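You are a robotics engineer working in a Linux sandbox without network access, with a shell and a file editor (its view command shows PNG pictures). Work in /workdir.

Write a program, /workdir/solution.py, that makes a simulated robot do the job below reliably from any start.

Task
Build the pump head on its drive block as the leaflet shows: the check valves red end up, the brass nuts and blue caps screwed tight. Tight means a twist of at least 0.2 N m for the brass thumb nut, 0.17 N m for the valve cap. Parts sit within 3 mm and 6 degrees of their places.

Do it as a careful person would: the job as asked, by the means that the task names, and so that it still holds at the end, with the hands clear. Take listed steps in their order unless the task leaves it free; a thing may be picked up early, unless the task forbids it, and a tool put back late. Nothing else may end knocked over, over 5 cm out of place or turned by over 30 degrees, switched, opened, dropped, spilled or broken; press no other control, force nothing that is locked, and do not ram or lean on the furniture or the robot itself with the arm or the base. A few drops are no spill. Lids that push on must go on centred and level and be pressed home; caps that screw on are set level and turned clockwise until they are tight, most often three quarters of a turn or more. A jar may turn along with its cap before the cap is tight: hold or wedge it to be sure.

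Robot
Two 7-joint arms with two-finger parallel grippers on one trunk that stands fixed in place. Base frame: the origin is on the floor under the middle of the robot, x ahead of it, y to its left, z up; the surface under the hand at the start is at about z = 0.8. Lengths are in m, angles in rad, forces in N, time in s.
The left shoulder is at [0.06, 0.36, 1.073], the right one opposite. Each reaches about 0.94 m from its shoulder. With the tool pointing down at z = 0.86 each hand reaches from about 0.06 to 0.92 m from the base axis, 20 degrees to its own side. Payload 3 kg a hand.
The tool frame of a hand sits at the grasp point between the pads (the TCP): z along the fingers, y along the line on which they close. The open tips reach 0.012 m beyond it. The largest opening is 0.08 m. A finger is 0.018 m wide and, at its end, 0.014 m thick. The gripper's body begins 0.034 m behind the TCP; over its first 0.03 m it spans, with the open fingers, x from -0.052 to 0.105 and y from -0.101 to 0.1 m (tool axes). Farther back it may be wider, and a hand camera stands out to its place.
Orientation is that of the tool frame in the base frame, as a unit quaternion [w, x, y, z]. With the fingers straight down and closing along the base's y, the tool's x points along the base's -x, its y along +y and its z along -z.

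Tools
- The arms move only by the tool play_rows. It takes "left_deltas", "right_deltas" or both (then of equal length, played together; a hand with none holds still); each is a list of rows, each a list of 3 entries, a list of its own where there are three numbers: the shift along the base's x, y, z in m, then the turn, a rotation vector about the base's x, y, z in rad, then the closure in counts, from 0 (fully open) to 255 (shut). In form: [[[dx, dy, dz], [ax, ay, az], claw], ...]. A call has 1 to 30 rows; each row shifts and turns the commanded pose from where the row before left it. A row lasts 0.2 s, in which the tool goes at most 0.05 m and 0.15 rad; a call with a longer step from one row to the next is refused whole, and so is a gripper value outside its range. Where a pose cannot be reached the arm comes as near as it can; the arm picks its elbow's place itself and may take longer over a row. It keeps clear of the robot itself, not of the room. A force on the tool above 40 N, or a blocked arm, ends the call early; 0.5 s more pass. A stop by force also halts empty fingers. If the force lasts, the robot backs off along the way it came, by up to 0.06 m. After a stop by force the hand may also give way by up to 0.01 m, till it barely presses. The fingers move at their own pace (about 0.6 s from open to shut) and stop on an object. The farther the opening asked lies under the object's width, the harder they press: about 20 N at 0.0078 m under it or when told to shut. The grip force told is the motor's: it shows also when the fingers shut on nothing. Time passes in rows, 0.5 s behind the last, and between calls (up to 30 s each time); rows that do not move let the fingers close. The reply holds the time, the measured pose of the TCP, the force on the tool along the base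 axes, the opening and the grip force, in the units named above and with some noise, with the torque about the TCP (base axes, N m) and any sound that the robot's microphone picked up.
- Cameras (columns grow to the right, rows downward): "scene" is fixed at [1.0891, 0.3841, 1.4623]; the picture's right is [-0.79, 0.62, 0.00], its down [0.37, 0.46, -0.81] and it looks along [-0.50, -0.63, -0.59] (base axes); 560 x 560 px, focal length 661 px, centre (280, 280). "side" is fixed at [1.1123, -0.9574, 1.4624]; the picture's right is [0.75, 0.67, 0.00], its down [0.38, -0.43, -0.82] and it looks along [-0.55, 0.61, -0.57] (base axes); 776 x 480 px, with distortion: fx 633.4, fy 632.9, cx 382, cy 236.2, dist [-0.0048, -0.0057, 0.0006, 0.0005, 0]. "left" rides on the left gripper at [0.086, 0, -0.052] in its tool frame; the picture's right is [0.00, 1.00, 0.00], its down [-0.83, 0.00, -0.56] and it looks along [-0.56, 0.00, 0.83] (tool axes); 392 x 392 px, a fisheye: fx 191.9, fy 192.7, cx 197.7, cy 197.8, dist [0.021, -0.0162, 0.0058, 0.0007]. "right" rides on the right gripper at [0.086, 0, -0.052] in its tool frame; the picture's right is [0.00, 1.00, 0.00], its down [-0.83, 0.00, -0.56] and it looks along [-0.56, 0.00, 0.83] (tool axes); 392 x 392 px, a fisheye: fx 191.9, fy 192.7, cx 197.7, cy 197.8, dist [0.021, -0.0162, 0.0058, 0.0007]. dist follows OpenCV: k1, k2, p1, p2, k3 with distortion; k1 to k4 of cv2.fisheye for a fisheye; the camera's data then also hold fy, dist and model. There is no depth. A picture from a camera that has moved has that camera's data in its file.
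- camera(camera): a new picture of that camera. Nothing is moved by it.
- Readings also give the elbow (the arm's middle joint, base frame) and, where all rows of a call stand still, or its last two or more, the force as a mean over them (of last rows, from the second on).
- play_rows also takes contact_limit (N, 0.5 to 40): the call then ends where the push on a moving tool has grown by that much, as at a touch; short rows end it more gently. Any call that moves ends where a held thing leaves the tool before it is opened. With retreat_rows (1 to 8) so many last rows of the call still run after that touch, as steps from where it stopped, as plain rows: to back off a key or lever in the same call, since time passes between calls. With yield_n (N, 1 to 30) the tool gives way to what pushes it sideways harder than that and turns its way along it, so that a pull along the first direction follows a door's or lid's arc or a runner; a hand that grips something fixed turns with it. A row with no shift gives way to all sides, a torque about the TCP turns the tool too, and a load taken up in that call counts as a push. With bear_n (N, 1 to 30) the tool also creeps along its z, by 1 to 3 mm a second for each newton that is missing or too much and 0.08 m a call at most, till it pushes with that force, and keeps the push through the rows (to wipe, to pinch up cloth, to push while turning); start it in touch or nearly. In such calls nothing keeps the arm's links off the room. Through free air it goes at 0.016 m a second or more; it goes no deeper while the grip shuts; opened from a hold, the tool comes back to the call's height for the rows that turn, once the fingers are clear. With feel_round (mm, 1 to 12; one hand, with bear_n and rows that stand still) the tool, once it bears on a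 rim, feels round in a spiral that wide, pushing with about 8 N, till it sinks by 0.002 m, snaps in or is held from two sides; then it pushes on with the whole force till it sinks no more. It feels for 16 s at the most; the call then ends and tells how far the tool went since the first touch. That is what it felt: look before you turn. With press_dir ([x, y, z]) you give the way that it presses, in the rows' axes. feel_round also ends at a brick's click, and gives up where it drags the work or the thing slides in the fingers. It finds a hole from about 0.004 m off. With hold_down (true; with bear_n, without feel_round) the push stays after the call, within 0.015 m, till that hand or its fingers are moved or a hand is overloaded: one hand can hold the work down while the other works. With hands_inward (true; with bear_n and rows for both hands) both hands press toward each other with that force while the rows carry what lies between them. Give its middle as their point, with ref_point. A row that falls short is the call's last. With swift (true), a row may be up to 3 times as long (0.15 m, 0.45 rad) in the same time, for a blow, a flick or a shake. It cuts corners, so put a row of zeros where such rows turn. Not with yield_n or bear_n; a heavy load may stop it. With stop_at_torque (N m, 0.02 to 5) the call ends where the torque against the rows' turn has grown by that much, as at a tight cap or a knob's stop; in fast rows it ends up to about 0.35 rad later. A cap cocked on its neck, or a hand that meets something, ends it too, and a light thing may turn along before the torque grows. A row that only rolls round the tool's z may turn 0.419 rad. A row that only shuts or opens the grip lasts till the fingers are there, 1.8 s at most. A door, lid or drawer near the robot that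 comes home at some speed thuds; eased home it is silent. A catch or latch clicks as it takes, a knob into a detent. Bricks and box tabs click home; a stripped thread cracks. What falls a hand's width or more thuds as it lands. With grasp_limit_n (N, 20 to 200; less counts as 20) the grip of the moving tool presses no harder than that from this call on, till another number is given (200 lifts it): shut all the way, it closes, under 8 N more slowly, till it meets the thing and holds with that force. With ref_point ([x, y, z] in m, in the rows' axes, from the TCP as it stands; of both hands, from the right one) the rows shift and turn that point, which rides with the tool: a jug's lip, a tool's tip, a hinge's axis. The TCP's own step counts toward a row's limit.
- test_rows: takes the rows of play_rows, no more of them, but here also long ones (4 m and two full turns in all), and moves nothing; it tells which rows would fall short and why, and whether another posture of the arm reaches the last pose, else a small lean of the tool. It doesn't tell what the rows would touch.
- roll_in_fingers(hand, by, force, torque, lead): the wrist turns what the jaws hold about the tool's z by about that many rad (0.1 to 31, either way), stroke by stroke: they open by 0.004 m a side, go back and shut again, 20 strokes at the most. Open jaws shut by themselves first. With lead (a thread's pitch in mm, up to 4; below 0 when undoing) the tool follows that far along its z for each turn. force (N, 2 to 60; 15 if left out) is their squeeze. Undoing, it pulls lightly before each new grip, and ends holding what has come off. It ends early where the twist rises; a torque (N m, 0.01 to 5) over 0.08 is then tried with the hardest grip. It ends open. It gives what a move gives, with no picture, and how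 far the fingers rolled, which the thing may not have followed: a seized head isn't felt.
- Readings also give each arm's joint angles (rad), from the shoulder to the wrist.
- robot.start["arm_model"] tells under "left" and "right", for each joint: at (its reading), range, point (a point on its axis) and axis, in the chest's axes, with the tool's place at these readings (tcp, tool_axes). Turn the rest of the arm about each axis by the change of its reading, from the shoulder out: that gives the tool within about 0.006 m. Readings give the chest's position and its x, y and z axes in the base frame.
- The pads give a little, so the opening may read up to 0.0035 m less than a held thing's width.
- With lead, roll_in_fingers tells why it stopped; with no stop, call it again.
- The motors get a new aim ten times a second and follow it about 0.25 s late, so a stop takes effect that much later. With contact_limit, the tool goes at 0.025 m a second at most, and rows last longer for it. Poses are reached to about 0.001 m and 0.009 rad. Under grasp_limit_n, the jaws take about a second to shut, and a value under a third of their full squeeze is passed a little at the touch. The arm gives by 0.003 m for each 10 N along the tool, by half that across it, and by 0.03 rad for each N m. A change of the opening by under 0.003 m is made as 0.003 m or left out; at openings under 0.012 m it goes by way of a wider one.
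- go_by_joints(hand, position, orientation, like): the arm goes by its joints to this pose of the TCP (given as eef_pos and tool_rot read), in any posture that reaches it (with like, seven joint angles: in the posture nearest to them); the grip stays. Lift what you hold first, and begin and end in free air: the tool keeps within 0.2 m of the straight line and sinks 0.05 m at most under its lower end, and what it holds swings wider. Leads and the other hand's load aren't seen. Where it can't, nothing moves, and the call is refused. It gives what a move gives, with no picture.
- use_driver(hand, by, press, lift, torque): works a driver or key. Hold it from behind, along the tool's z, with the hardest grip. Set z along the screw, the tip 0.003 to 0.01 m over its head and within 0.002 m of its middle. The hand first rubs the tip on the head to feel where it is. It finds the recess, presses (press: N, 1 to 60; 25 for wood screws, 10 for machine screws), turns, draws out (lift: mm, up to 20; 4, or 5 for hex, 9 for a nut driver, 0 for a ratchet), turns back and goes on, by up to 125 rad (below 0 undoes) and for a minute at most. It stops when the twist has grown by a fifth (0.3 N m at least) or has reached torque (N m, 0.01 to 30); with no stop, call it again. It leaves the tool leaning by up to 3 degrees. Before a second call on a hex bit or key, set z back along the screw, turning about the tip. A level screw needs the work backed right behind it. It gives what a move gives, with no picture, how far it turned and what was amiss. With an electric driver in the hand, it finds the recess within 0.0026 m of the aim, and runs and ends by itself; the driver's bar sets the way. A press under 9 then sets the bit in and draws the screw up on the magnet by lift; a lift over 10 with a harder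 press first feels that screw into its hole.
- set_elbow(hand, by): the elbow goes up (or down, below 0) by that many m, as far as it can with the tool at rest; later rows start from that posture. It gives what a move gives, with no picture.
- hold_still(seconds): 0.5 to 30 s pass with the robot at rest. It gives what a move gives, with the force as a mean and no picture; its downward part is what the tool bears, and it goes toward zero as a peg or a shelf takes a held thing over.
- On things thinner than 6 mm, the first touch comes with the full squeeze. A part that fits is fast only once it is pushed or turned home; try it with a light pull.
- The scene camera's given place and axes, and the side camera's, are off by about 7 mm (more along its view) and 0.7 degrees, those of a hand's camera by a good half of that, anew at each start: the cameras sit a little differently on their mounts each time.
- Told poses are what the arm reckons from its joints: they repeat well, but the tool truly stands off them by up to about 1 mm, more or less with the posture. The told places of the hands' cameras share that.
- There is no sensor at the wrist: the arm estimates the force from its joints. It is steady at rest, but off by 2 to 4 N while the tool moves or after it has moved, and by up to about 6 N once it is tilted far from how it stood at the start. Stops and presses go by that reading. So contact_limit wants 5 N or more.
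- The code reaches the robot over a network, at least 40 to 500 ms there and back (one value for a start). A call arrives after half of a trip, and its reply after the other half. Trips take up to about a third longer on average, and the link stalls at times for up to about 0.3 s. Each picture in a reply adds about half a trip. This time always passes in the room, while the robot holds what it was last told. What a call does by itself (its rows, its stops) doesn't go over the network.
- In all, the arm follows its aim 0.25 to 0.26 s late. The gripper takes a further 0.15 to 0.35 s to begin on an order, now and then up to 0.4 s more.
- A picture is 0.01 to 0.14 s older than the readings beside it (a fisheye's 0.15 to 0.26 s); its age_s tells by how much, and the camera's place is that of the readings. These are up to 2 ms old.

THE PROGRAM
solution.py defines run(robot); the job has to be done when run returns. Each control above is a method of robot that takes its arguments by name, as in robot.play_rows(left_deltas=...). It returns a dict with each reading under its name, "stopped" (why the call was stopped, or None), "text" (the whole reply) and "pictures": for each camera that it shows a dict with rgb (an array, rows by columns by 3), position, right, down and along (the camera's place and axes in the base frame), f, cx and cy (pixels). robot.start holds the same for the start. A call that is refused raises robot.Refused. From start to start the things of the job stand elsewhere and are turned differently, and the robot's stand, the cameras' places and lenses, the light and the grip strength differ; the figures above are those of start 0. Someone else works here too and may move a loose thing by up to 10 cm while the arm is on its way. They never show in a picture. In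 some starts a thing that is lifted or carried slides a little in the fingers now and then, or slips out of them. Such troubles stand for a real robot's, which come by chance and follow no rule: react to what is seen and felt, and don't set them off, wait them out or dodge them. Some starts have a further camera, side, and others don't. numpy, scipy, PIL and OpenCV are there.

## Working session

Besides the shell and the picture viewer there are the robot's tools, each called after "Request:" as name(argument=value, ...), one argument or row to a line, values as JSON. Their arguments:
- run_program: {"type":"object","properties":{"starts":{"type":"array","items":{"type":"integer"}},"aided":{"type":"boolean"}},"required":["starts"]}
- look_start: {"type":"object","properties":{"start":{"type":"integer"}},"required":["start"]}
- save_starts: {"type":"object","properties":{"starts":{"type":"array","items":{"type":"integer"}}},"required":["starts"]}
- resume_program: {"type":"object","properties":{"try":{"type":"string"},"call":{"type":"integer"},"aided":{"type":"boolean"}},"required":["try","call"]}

Start 0 reads:
time_s: 0.0
left_eef_pos: [0.6422, 0.1456, 1.0746]
left_tool_rot: [0.0, 0.0, 1.0, 0.0]
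left_force: [0.0, 0.0, 0.0]
left_ft_torque: [0.0, 0.0, 0.0]
left_grip_width: 0.08
left_gripper_force: 0.0
left_joint angles: [0.29, 0.216, 0.07, 1.777, -0.016, 1.148, 0.363]
left_elbow: [0.2008, 0.312, 1.364]
right_eef_pos: [0.4569, -0.4245, 1.1153]
right_tool_rot: [0.0, 0.0, 1.0, 0.0]
right_force: [0.0, 0.0, 0.0]
right_ft_torque: [0.0, 0.0, 0.0]
right_grip_width: 0.08
right_gripper_force: 0.0
right_joint angles: [-0.154, -0.478, -0.007, 2.438, -0.003, 1.183, -0.159]
right_elbow: [-0.0121, -0.3491, 1.391]
chest position: [-0.0001, 0.0001, 1.0731]
chest axes: [[1.0, 0.0, 0.0], [0.0, 1.0, 0.0], [0.0, 0.0, 1.0]]
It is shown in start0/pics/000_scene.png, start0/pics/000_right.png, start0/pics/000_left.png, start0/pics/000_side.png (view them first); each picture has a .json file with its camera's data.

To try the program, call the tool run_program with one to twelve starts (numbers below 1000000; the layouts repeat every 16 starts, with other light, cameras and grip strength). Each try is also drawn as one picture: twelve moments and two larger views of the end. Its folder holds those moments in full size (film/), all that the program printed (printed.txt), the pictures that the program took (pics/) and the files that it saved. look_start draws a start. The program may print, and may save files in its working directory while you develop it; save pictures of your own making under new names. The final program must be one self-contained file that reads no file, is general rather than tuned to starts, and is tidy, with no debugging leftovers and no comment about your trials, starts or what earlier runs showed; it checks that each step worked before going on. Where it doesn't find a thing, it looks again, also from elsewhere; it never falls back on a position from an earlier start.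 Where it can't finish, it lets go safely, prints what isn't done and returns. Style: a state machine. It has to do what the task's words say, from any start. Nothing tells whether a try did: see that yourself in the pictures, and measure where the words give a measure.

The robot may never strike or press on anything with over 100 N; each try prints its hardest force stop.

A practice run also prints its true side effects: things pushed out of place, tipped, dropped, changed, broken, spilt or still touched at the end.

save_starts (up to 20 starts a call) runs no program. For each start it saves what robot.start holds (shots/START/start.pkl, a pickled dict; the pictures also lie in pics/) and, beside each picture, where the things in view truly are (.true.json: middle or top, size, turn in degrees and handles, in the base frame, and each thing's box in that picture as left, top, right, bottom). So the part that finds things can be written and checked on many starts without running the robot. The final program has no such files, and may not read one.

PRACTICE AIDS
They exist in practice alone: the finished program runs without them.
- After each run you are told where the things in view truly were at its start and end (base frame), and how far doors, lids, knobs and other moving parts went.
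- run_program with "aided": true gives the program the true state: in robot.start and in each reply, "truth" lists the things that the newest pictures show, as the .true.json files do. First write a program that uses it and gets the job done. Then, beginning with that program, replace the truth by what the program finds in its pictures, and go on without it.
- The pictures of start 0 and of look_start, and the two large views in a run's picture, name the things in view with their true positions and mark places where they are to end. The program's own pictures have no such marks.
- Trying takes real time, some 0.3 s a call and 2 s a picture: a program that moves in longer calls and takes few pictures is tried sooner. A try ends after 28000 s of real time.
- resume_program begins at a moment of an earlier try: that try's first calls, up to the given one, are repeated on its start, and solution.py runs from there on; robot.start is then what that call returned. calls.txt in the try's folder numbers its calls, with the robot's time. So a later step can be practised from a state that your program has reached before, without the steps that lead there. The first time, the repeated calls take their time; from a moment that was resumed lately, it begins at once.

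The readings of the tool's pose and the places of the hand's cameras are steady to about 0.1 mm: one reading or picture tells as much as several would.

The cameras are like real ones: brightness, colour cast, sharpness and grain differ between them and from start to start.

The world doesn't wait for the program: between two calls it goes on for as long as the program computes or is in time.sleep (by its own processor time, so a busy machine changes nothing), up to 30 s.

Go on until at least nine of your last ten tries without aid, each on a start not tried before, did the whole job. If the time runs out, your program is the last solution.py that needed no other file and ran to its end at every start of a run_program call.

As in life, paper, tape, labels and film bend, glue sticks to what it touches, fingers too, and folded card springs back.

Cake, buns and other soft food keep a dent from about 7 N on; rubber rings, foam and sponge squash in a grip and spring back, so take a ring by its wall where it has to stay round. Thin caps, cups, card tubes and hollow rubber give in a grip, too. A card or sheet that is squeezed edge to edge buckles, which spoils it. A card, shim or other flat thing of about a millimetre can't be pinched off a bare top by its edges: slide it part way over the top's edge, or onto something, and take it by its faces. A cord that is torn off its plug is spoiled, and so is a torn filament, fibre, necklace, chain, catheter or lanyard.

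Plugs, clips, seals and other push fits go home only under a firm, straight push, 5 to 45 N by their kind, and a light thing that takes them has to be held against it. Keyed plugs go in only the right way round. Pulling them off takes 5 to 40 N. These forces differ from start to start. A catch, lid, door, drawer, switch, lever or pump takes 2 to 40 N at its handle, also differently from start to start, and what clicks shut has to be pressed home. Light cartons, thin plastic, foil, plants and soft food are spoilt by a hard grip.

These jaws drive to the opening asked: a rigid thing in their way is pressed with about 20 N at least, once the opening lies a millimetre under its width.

```bash
cd /workdir; ls -laR . | head -50; cat start0/pics/*.json; nproc; free -g; python3 -c "import cv2, scipy, numpy, sys; print(cv2.__version__, scipy.__version__, numpy.__version__, sys.version)"; pip list 2>/dev/null
```

```text
.:
total 16
drwxr-xr-x  4 agent agent 4096 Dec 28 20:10 .
drwxr-xr-x 22 root  root  4096 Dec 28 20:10 ..
drwxr-xr-x  2 agent agent 4096 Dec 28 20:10 pics
drwxr-xr-x  3 agent agent 4096 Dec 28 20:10 start0

./pics:
total 8
drwxr-xr-x 2 agent agent 4096 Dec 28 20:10 .
drwxr-xr-x 4 agent agent 4096 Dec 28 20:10 ..

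./start0:
total 12
drwxr-xr-x 3 agent agent 4096 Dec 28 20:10 .
drwxr-xr-x 4 agent agent 4096 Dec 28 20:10 ..
drwxr-xr-x 2 agent agent 4096 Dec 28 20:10 pics

./start0/pics:
total 1440
drwxr-xr-x 2 agent agent   4096 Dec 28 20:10 .
drwxr-xr-x 3 agent agent   4096 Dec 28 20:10 ..
-rw-r--r-- 1 agent agent    270 Jan  1  1970 000_left.json
-rw-r--r-- 1 agent agent 239034 Jan  1  1970 000_left.png
-rw-r--r-- 1 agent agent    266 Jan  1  1970 000_right.json
-rw-r--r-- 1 agent agent 207513 Jan  1  1970 000_right.png
-rw-r--r-- 1 agent agent    198 Jan  1  1970 000_scene.json
-rw-r--r-- 1 agent agent 472731 Jan  1  1970 000_scene.png
-rw-r--r-- 1 agent agent    277 Jan  1  1970 000_side.json
-rw-r--r-- 1 agent agent 520777 Jan  1  1970 000_side.png
{"position": [0.5556, 0.1459, 1.1267], "right": [-0.0003, 1.0, 0.0002], "down": [0.8272, 0.0001, 0.5619], "along": [0.5619, 0.0003, -0.8272], "f": 191.9, "cx": 197.7, "cy": 197.8, "fy": 192.7, "dist": [0.021, -0.0162, 0.0058, 0.0007], "model": "fisheye", "age_s": 0.239}{"position": [0.37, -0.4245, 1.167], "right": [-0.001, 1.0, 0.0006], "down": [0.8272, 0.0005, 0.5619], "along": [0.5619, 0.0009, -0.8272], "f": 191.9, "cx": 197.7, "cy": 197.8, "fy": 192.7, "dist": [0.021, -0.0162, 0.0058, 0.0007], "model": "fisheye", "age_s": 0.19}{"position": [1.0891, 0.3841, 1.4623], "right": [-0.7855, 0.6188, 0.0], "down": [0.3657, 0.4641, -0.8068], "along": [-0.4993, -0.6337, -0.5909], "f": 661.3, "cx": 280.0, "cy": 280.0, "age_s": 0.129}{"position": [1.1123, -0.9574, 1.4624], "right": [0.7464, 0.6655, 0.0], "down": [0.3811, -0.4274, -0.8198], "along": [-0.5456, 0.6119, -0.5726], "f": 633.4, "cx": 382.0, "cy": 236.2, "fy": 632.9, "dist": [-0.0048, -0.0057, 0.0006, 0.0005, 0], "model": "radial", "age_s": 0.113}2
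               total        used        free      shared  buff/cache   available
Mem:               3           0           3           0           0           3
Swap:              0           0           0
4.12.0 1.16.1 2.3.5 3.13.15 (main, Aug  5 2026, 12:25:43) [GCC 15.3.0]
```

View /workdir/start0/pics/000_scene.png

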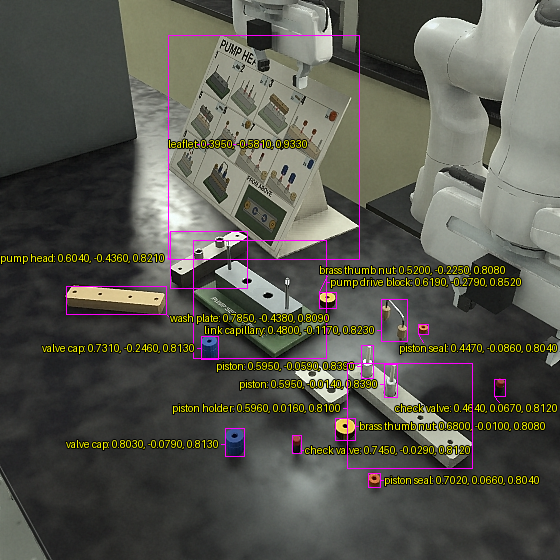

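View /workdir/start0/pics/000_right.png

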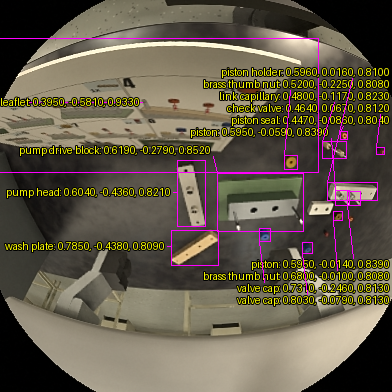

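View /workdir/start0/pics/000_left.png

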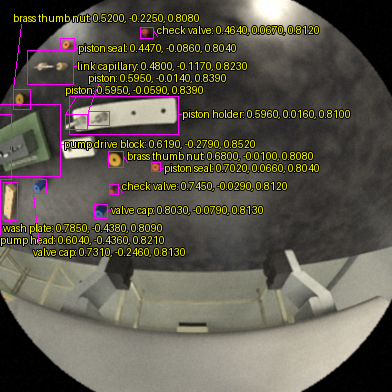

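View /workdir/start0/pics/000_side.png

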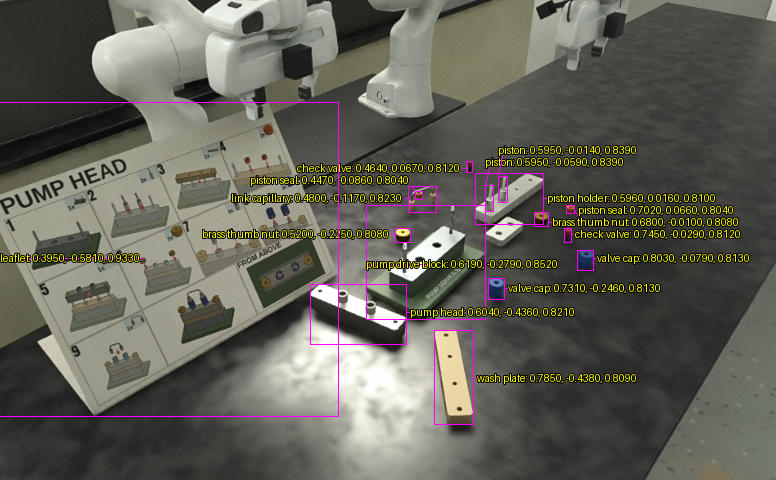

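Request:
save_starts(
  starts=[0,1,2,3,4,5,6,7,8,9,10,11,12,13,14,15],
)

```text
shots/0: start.pkl, pics/000_scene.true.json, pics/000_right.true.json, pics/000_left.true.json, pics/000_side.true.json
shots/1: start.pkl, pics/000_scene.true.json, pics/000_right.true.json, pics/000_left.true.json, pics/000_side.true.json
shots/2: start.pkl, pics/000_scene.true.json, pics/000_right.true.json, pics/000_left.true.json, pics/000_side.true.json
shots/3: start.pkl, pics/000_scene.true.json, pics/000_right.true.json, pics/000_left.true.json, pics/000_side.true.json
shots/4: start.pkl, pics/000_scene.true.json, pics/000_right.true.json, pics/000_left.true.json, pics/000_side.true.json
shots/5: start.pkl, pics/000_scene.true.json, pics/000_right.true.json, pics/000_left.true.json, pics/000_side.true.json
shots/6: start.pkl, pics/000_scene.true.json, pics/000_right.true.json, pics/000_left.true.json, pics/000_side.true.json
shots/7: start.pkl, pics/000_scene.true.json, pics/000_right.true.json, pics/000_left.true.json, pics/000_side.true.json
shots/8: start.pkl, pics/000_scene.true.json, pics/000_right.true.json, pics/000_left.true.json, pics/000_side.true.json
shots/9: start.pkl, pics/000_scene.true.json, pics/000_right.true.json, pics/000_left.true.json, pics/000_side.true.json
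shots/10: start.pkl, pics/000_scene.true.json, pics/000_right.true.json, pics/000_left.true.json, pics/000_side.true.json
shots/11: start.pkl, pics/000_scene.true.json, pics/000_right.true.json, pics/000_left.true.json, pics/000_side.true.json
shots/12: start.pkl, pics/000_scene.true.json, pics/000_right.true.json, pics/000_left.true.json, pics/000_side.true.json
shots/13: start.pkl, pics/000_scene.true.json, pics/000_right.true.json, pics/000_left.true.json, pics/000_side.true.json
shots/14: start.pkl, pics/000_scene.true.json, pics/000_right.true.json, pics/000_left.true.json, pics/000_side.true.json
shots/15: start.pkl, pics/000_scene.true.json, pics/000_right.true.json, pics/000_left.true.json, pics/000_side.true.json
```

```bash
cd /workdir; ls -R shots/0; cat shots/0/pics/000_scene.true.json; python3 -c "
import pickle
d=pickle.load(open('shots/0/start.pkl','rb'))
for k,v in d.items():
    if k=='pictures':
        for c,p in v.items(): print(c,{a:(b if a!='rgb' else b.shape) for a,b in p.items()})
    else: print(k,repr(v))
"
```

```text
shots/0:
pics
start.pkl

shots/0/pics:
000_left.json
000_left.png
000_left.true.json
000_right.json
000_right.png
000_right.true.json
000_scene.json
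000_scene.png
000_scene.true.json
000_side.json
000_side.png
000_side.true.json
{"time_s": 0.0, "things": [{"name": "pump drive block", "centre": [0.619, -0.279, 0.852], "size": [0.2, 0.11, 0.105], "yaw": 94.0, "tilt": 0, "foot_top_z": [0.8, 0.905], "box": [193, 240, 326, 358]}, {"name": "wash plate", "centre": [0.785, -0.438, 0.809], "size": [0.156, 0.032, 0.018], "yaw": -46.0, "tilt": 0, "foot_top_z": [0.8, 0.818], "box": [66, 286, 166, 314]}, {"name": "pump head", "centre": [0.604, -0.436, 0.821], "size": [0.156, 0.032, 0.042], "yaw": 10.0, "tilt": 0, "foot_top_z": [0.8, 0.842], "box": [170, 231, 247, 288]}, {"name": "piston", "centre": [0.595, -0.059, 0.839], "size": [0.014, 0.014, 0.066], "yaw": 89.0, "tilt": 0, "foot_top_z": [0.806, 0.872], "box": [361, 345, 373, 378]}, {"name": "piston seal", "centre": [0.702, 0.066, 0.804], "size": [0.014, 0.014, 0.009], "yaw": -74.0, "tilt": 0, "foot_top_z": [0.8, 0.809], "box": [368, 473, 380, 487]}, {"name": "check valve", "centre": [0.745, -0.029, 0.812], "size": [0.01, 0.01, 0.024], "yaw": -171.0, "tilt": 0, "foot_top_z": [0.8, 0.824], "box": [292, 435, 301, 453]}, {"name": "piston", "centre": [0.595, -0.014, 0.839], "size": [0.014, 0.014, 0.066], "yaw": 89.0, "tilt": 0, "foot_top_z": [0.806, 0.872], "box": [384, 364, 397, 397]}, {"name": "piston seal", "centre": [0.447, -0.086, 0.804], "size": [0.014, 0.014, 0.009], "yaw": -173.0, "tilt": 0, "foot_top_z": [0.8, 0.809], "box": [418, 324, 428, 334]}, {"name": "check valve", "centre": [0.464, 0.067, 0.812], "size": [0.01, 0.01, 0.024], "yaw": -112.0, "tilt": 0, "foot_top_z": [0.8, 0.824], "box": [494, 379, 505, 396]}, {"name": "link capillary", "centre": [0.48, -0.117, 0.823], "size": [0.063, 0.013, 0.047], "yaw": -107.0, "tilt": 0, "foot_top_z": [0.8, 0.847], "box": [381, 299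, 407, 341]}, {"name": "brass thumb nut", "centre": [0.68, -0.01, 0.808], "size": [0.026, 0.026, 0.017], "yaw": -44.0, "tilt": 0, "foot_top_z": [0.8, 0.817], "box": [335, 418, 355, 440]}, {"name": "valve cap", "centre": [0.731, -0.246, 0.813], "size": [0.023, 0.023, 0.026], "yaw": -17.0, "tilt": 0, "foot_top_z": [0.8, 0.826], "box": [201, 336, 218, 359]}, {"name": "brass thumb nut", "centre": [0.52, -0.225, 0.808], "size": [0.026, 0.026, 0.017], "yaw": -12.0, "tilt": 0, "foot_top_z": [0.8, 0.817], "box": [319, 292, 336, 308]}, {"name": "valve cap", "centre": [0.803, -0.079, 0.813], "size": [0.023, 0.023, 0.026], "yaw": -148.0, "tilt": 0, "foot_top_z": [0.8, 0.826], "box": [225, 428, 244, 456]}, {"name": "leaflet", "centre": [0.395, -0.581, 0.933], "size": [0.42, 0.193, 0.265], "yaw": 86.0, "tilt": 0, "foot_top_z": [0.8, 1.065], "box": [168, 35, 359, 259]}, {"name": "piston holder", "centre": [0.596, 0.016, 0.81], "size": [0.189, 0.04, 0.02], "yaw": 89.0, "tilt": 0, "foot_top_z": [0.8, 0.82], "box": [347, 363, 472, 468]}]}stopped None
text 'time_s: 0.0\nleft_eef_pos: [0.6422, 0.1456, 1.0746]\nleft_tool_rot: [0.0, 0.0, 1.0, 0.0]\nleft_force: [0.0, 0.0, 0.0]\nleft_ft_torque: [0.0, 0.0, 0.0]\nleft_grip_width: 0.08\nleft_gripper_force: 0.0\nleft_joint angles: [0.29, 0.216, 0.07, 1.777, -0.016, 1.148, 0.363]\nleft_elbow: [0.2008, 0.312, 1.364]\nright_eef_pos: [0.4569, -0.4245, 1.1153]\nright_tool_rot: [0.0, 0.0, 1.0, 0.0]\nright_force: [0.0, 0.0, 0.0]\nright_ft_torque: [0.0, 0.0, 0.0]\nright_grip_width: 0.08\nright_gripper_force: 0.0\nright_joint angles: [-0.154, -0.478, -0.007, 2.438, -0.003, 1.183, -0.159]\nright_elbow: [-0.0121, -0.3491, 1.391]\nchest position: [-0.0001, 0.0001, 1.0731]\nchest axes: [[1.0, 0.0, 0.0], [0.0, 1.0, 0.0], [0.0, 0.0, 1.0]]'
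time_s 0.0
left_eef_pos [0.6422, 0.1456, 1.0746]
left_tool_rot [0.0, 0.0, 1.0, 0.0]
left_force [0.0, 0.0, 0.0]
left_ft_torque [0.0, 0.0, 0.0]
left_grip_width 0.08
left_gripper_force 0.0
left_joint angles [0.29, 0.216, 0.07, 1.777, -0.016, 1.148, 0.363]
left_elbow [0.2008, 0.312, 1.364]
right_eef_pos [0.4569, -0.4245, 1.1153]
right_tool_rot [0.0, 0.0, 1.0, 0.0]
right_force [0.0, 0.0, 0.0]
right_ft_torque [0.0, 0.0, 0.0]
right_grip_width 0.08
right_gripper_force 0.0
right_joint angles [-0.154, -0.478, -0.007, 2.438, -0.003, 1.183, -0.159]
right_elbow [-0.0121, -0.3491, 1.391]
chest position [-0.0001, 0.0001, 1.0731]
chest axes [[1.0, 0.0, 0.0], [0.0, 1.0, 0.0], [0.0, 0.0, 1.0]]
scene {'position': array([1.0891, 0.3841, 1.4623]), 'right': array([-0.7855,  0.6188,  0.    ]), 'down': array([ 0.3657,  0.4641, -0.8068]), 'along': array([-0.4993, -0.6337, -0.5909]), 'f': 661.3, 'cx': 280.0, 'cy': 280.0, 'age_s': 0.129, 'rgb': (560, 560, 3)}
right {'position': array([ 0.37  , -0.4245,  1.167 ]), 'right': array([-1.e-03,  1.e+00,  6.e-04]), 'down': array([8.272e-01, 5.000e-04, 5.619e-01]), 'along': array([ 0.5619,  0.0009, -0.8272]), 'f': 191.9, 'cx': 197.7, 'cy': 197.8, 'fy': 192.7, 'dist': array([ 0.021 , -0.0162,  0.0058,  0.0007]), 'model': 'fisheye', 'age_s': 0.19, 'rgb': (392, 392, 3)}
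left {'position': array([0.5556, 0.1459, 1.1267]), 'right': array([-3.e-04,  1.e+00,  2.e-04]), 'down': array([8.272e-01, 1.000e-04, 5.619e-01]), 'along': array([ 5.619e-01,  3.000e-04, -8.272e-01]), 'f': 191.9, 'cx': 197.7, 'cy': 197.8, 'fy': 192.7, 'dist': array([ 0.021 , -0.0162,  0.0058,  0.0007]), 'model': 'fisheye', 'age_s': 0.239, 'rgb': (392, 392, 3)}
side {'position': array([ 1.1123, -0.9574,  1.4624]), 'right': array([0.7464, 0.6655, 0.    ]), 'down': array([ 0.3811, -0.4274, -0.8198]), 'along': array([-0.5456,  0.6119, -0.5726]), 'f': 633.4, 'cx': 382.0, 'cy': 236.2, 'fy': 632.9, 'dist': array([-0.0048, -0.0057,  0.0006,  0.0005,  0.    ]), 'model': 'radial', 'age_s': 0.113, 'rgb': (480, 776, 3)}
arm_model {'left': {'at': [0.28903, 0.21712, 0.06946, 1.77692, -0.01606, 1.1479, 0.36268], 'range': [[-2.86234, 2.86234], [-1.72788, 1.72788], [-2.86234, 2.86234], [0.10472, 3.03687], [-2.86234, 2.86234], [-0.57596, 3.12414], [-3.64774, 2.07694]], 'point': [[0.06, 0.36, 0.0], [0.06, 0.36, 0.0], [0.1253, 0.3406, 0.3086], [0.2007, 0.3122, 0.2908], [0.5601, 0.1769, 0.2085], [0.5601, 0.1769, 0.2085], [0.6423, 0.1456, 0.1015]], 'axis': [[0.0, 0.0, -1.0], [0.285, 0.9585, 0.0], [-0.2065, 0.0614, -0.9765], [0.3492, 0.9369, -0.0149], [-0.8524, 0.3242, 0.4103], [0.3554, 0.9347, -0.0003], [0.0, 0.0003, 1.0]], 'slides': [False, False, False, False, False, False, False], 'tcp': [0.6423, 0.1456, 0.0015], 'tool_axes': [[-1.0, 0.0006, 0.0], [0.0006, 1.0, -0.0003], [0.0, -0.0003, -1.0]]}, 'right': {'at': [-0.15376, -0.47857, -0.00646, 2.43788, -0.00297, 1.18246, -0.15813], 'range': [[-2.86234, 2.86234], [-1.72788, 1.72788], [-2.86234, 2.86234], [0.10472, 3.03687], [-2.86234, 2.86234], [-0.57596, 3.12414], [-3.64774, 2.07694]], 'point': [[0.06, -0.36, 0.0], [0.06, -0.36, 0.0], [-0.0838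, -0.3377, 0.2805], [-0.0115, -0.3494, 0.3185], [0.3702, -0.4107, 0.2494], [0.3702, -0.4107, 0.2494], [0.4571, -0.4245, 0.1424]], 'axis': [[0.0, 0.0, 1.0], [0.1532, 0.9882, 0.0], [-0.4551, 0.0706, 0.8876], [0.1588, 0.9873, 0.003], [0.9139, -0.1459, -0.3788], [0.1577, 0.9875, 0.0002], [-0.0002, 0.0003, -1.0]], 'slides': [False, False, False, False, False, False, False], 'tcp': [0.4571, -0.4245, 0.0424], 'tool_axes': [[-1.0, 0.0003, 0.0002], [0.0003, 1.0, 0.0003], [-0.0002, 0.0003, -1.0]]}}
```

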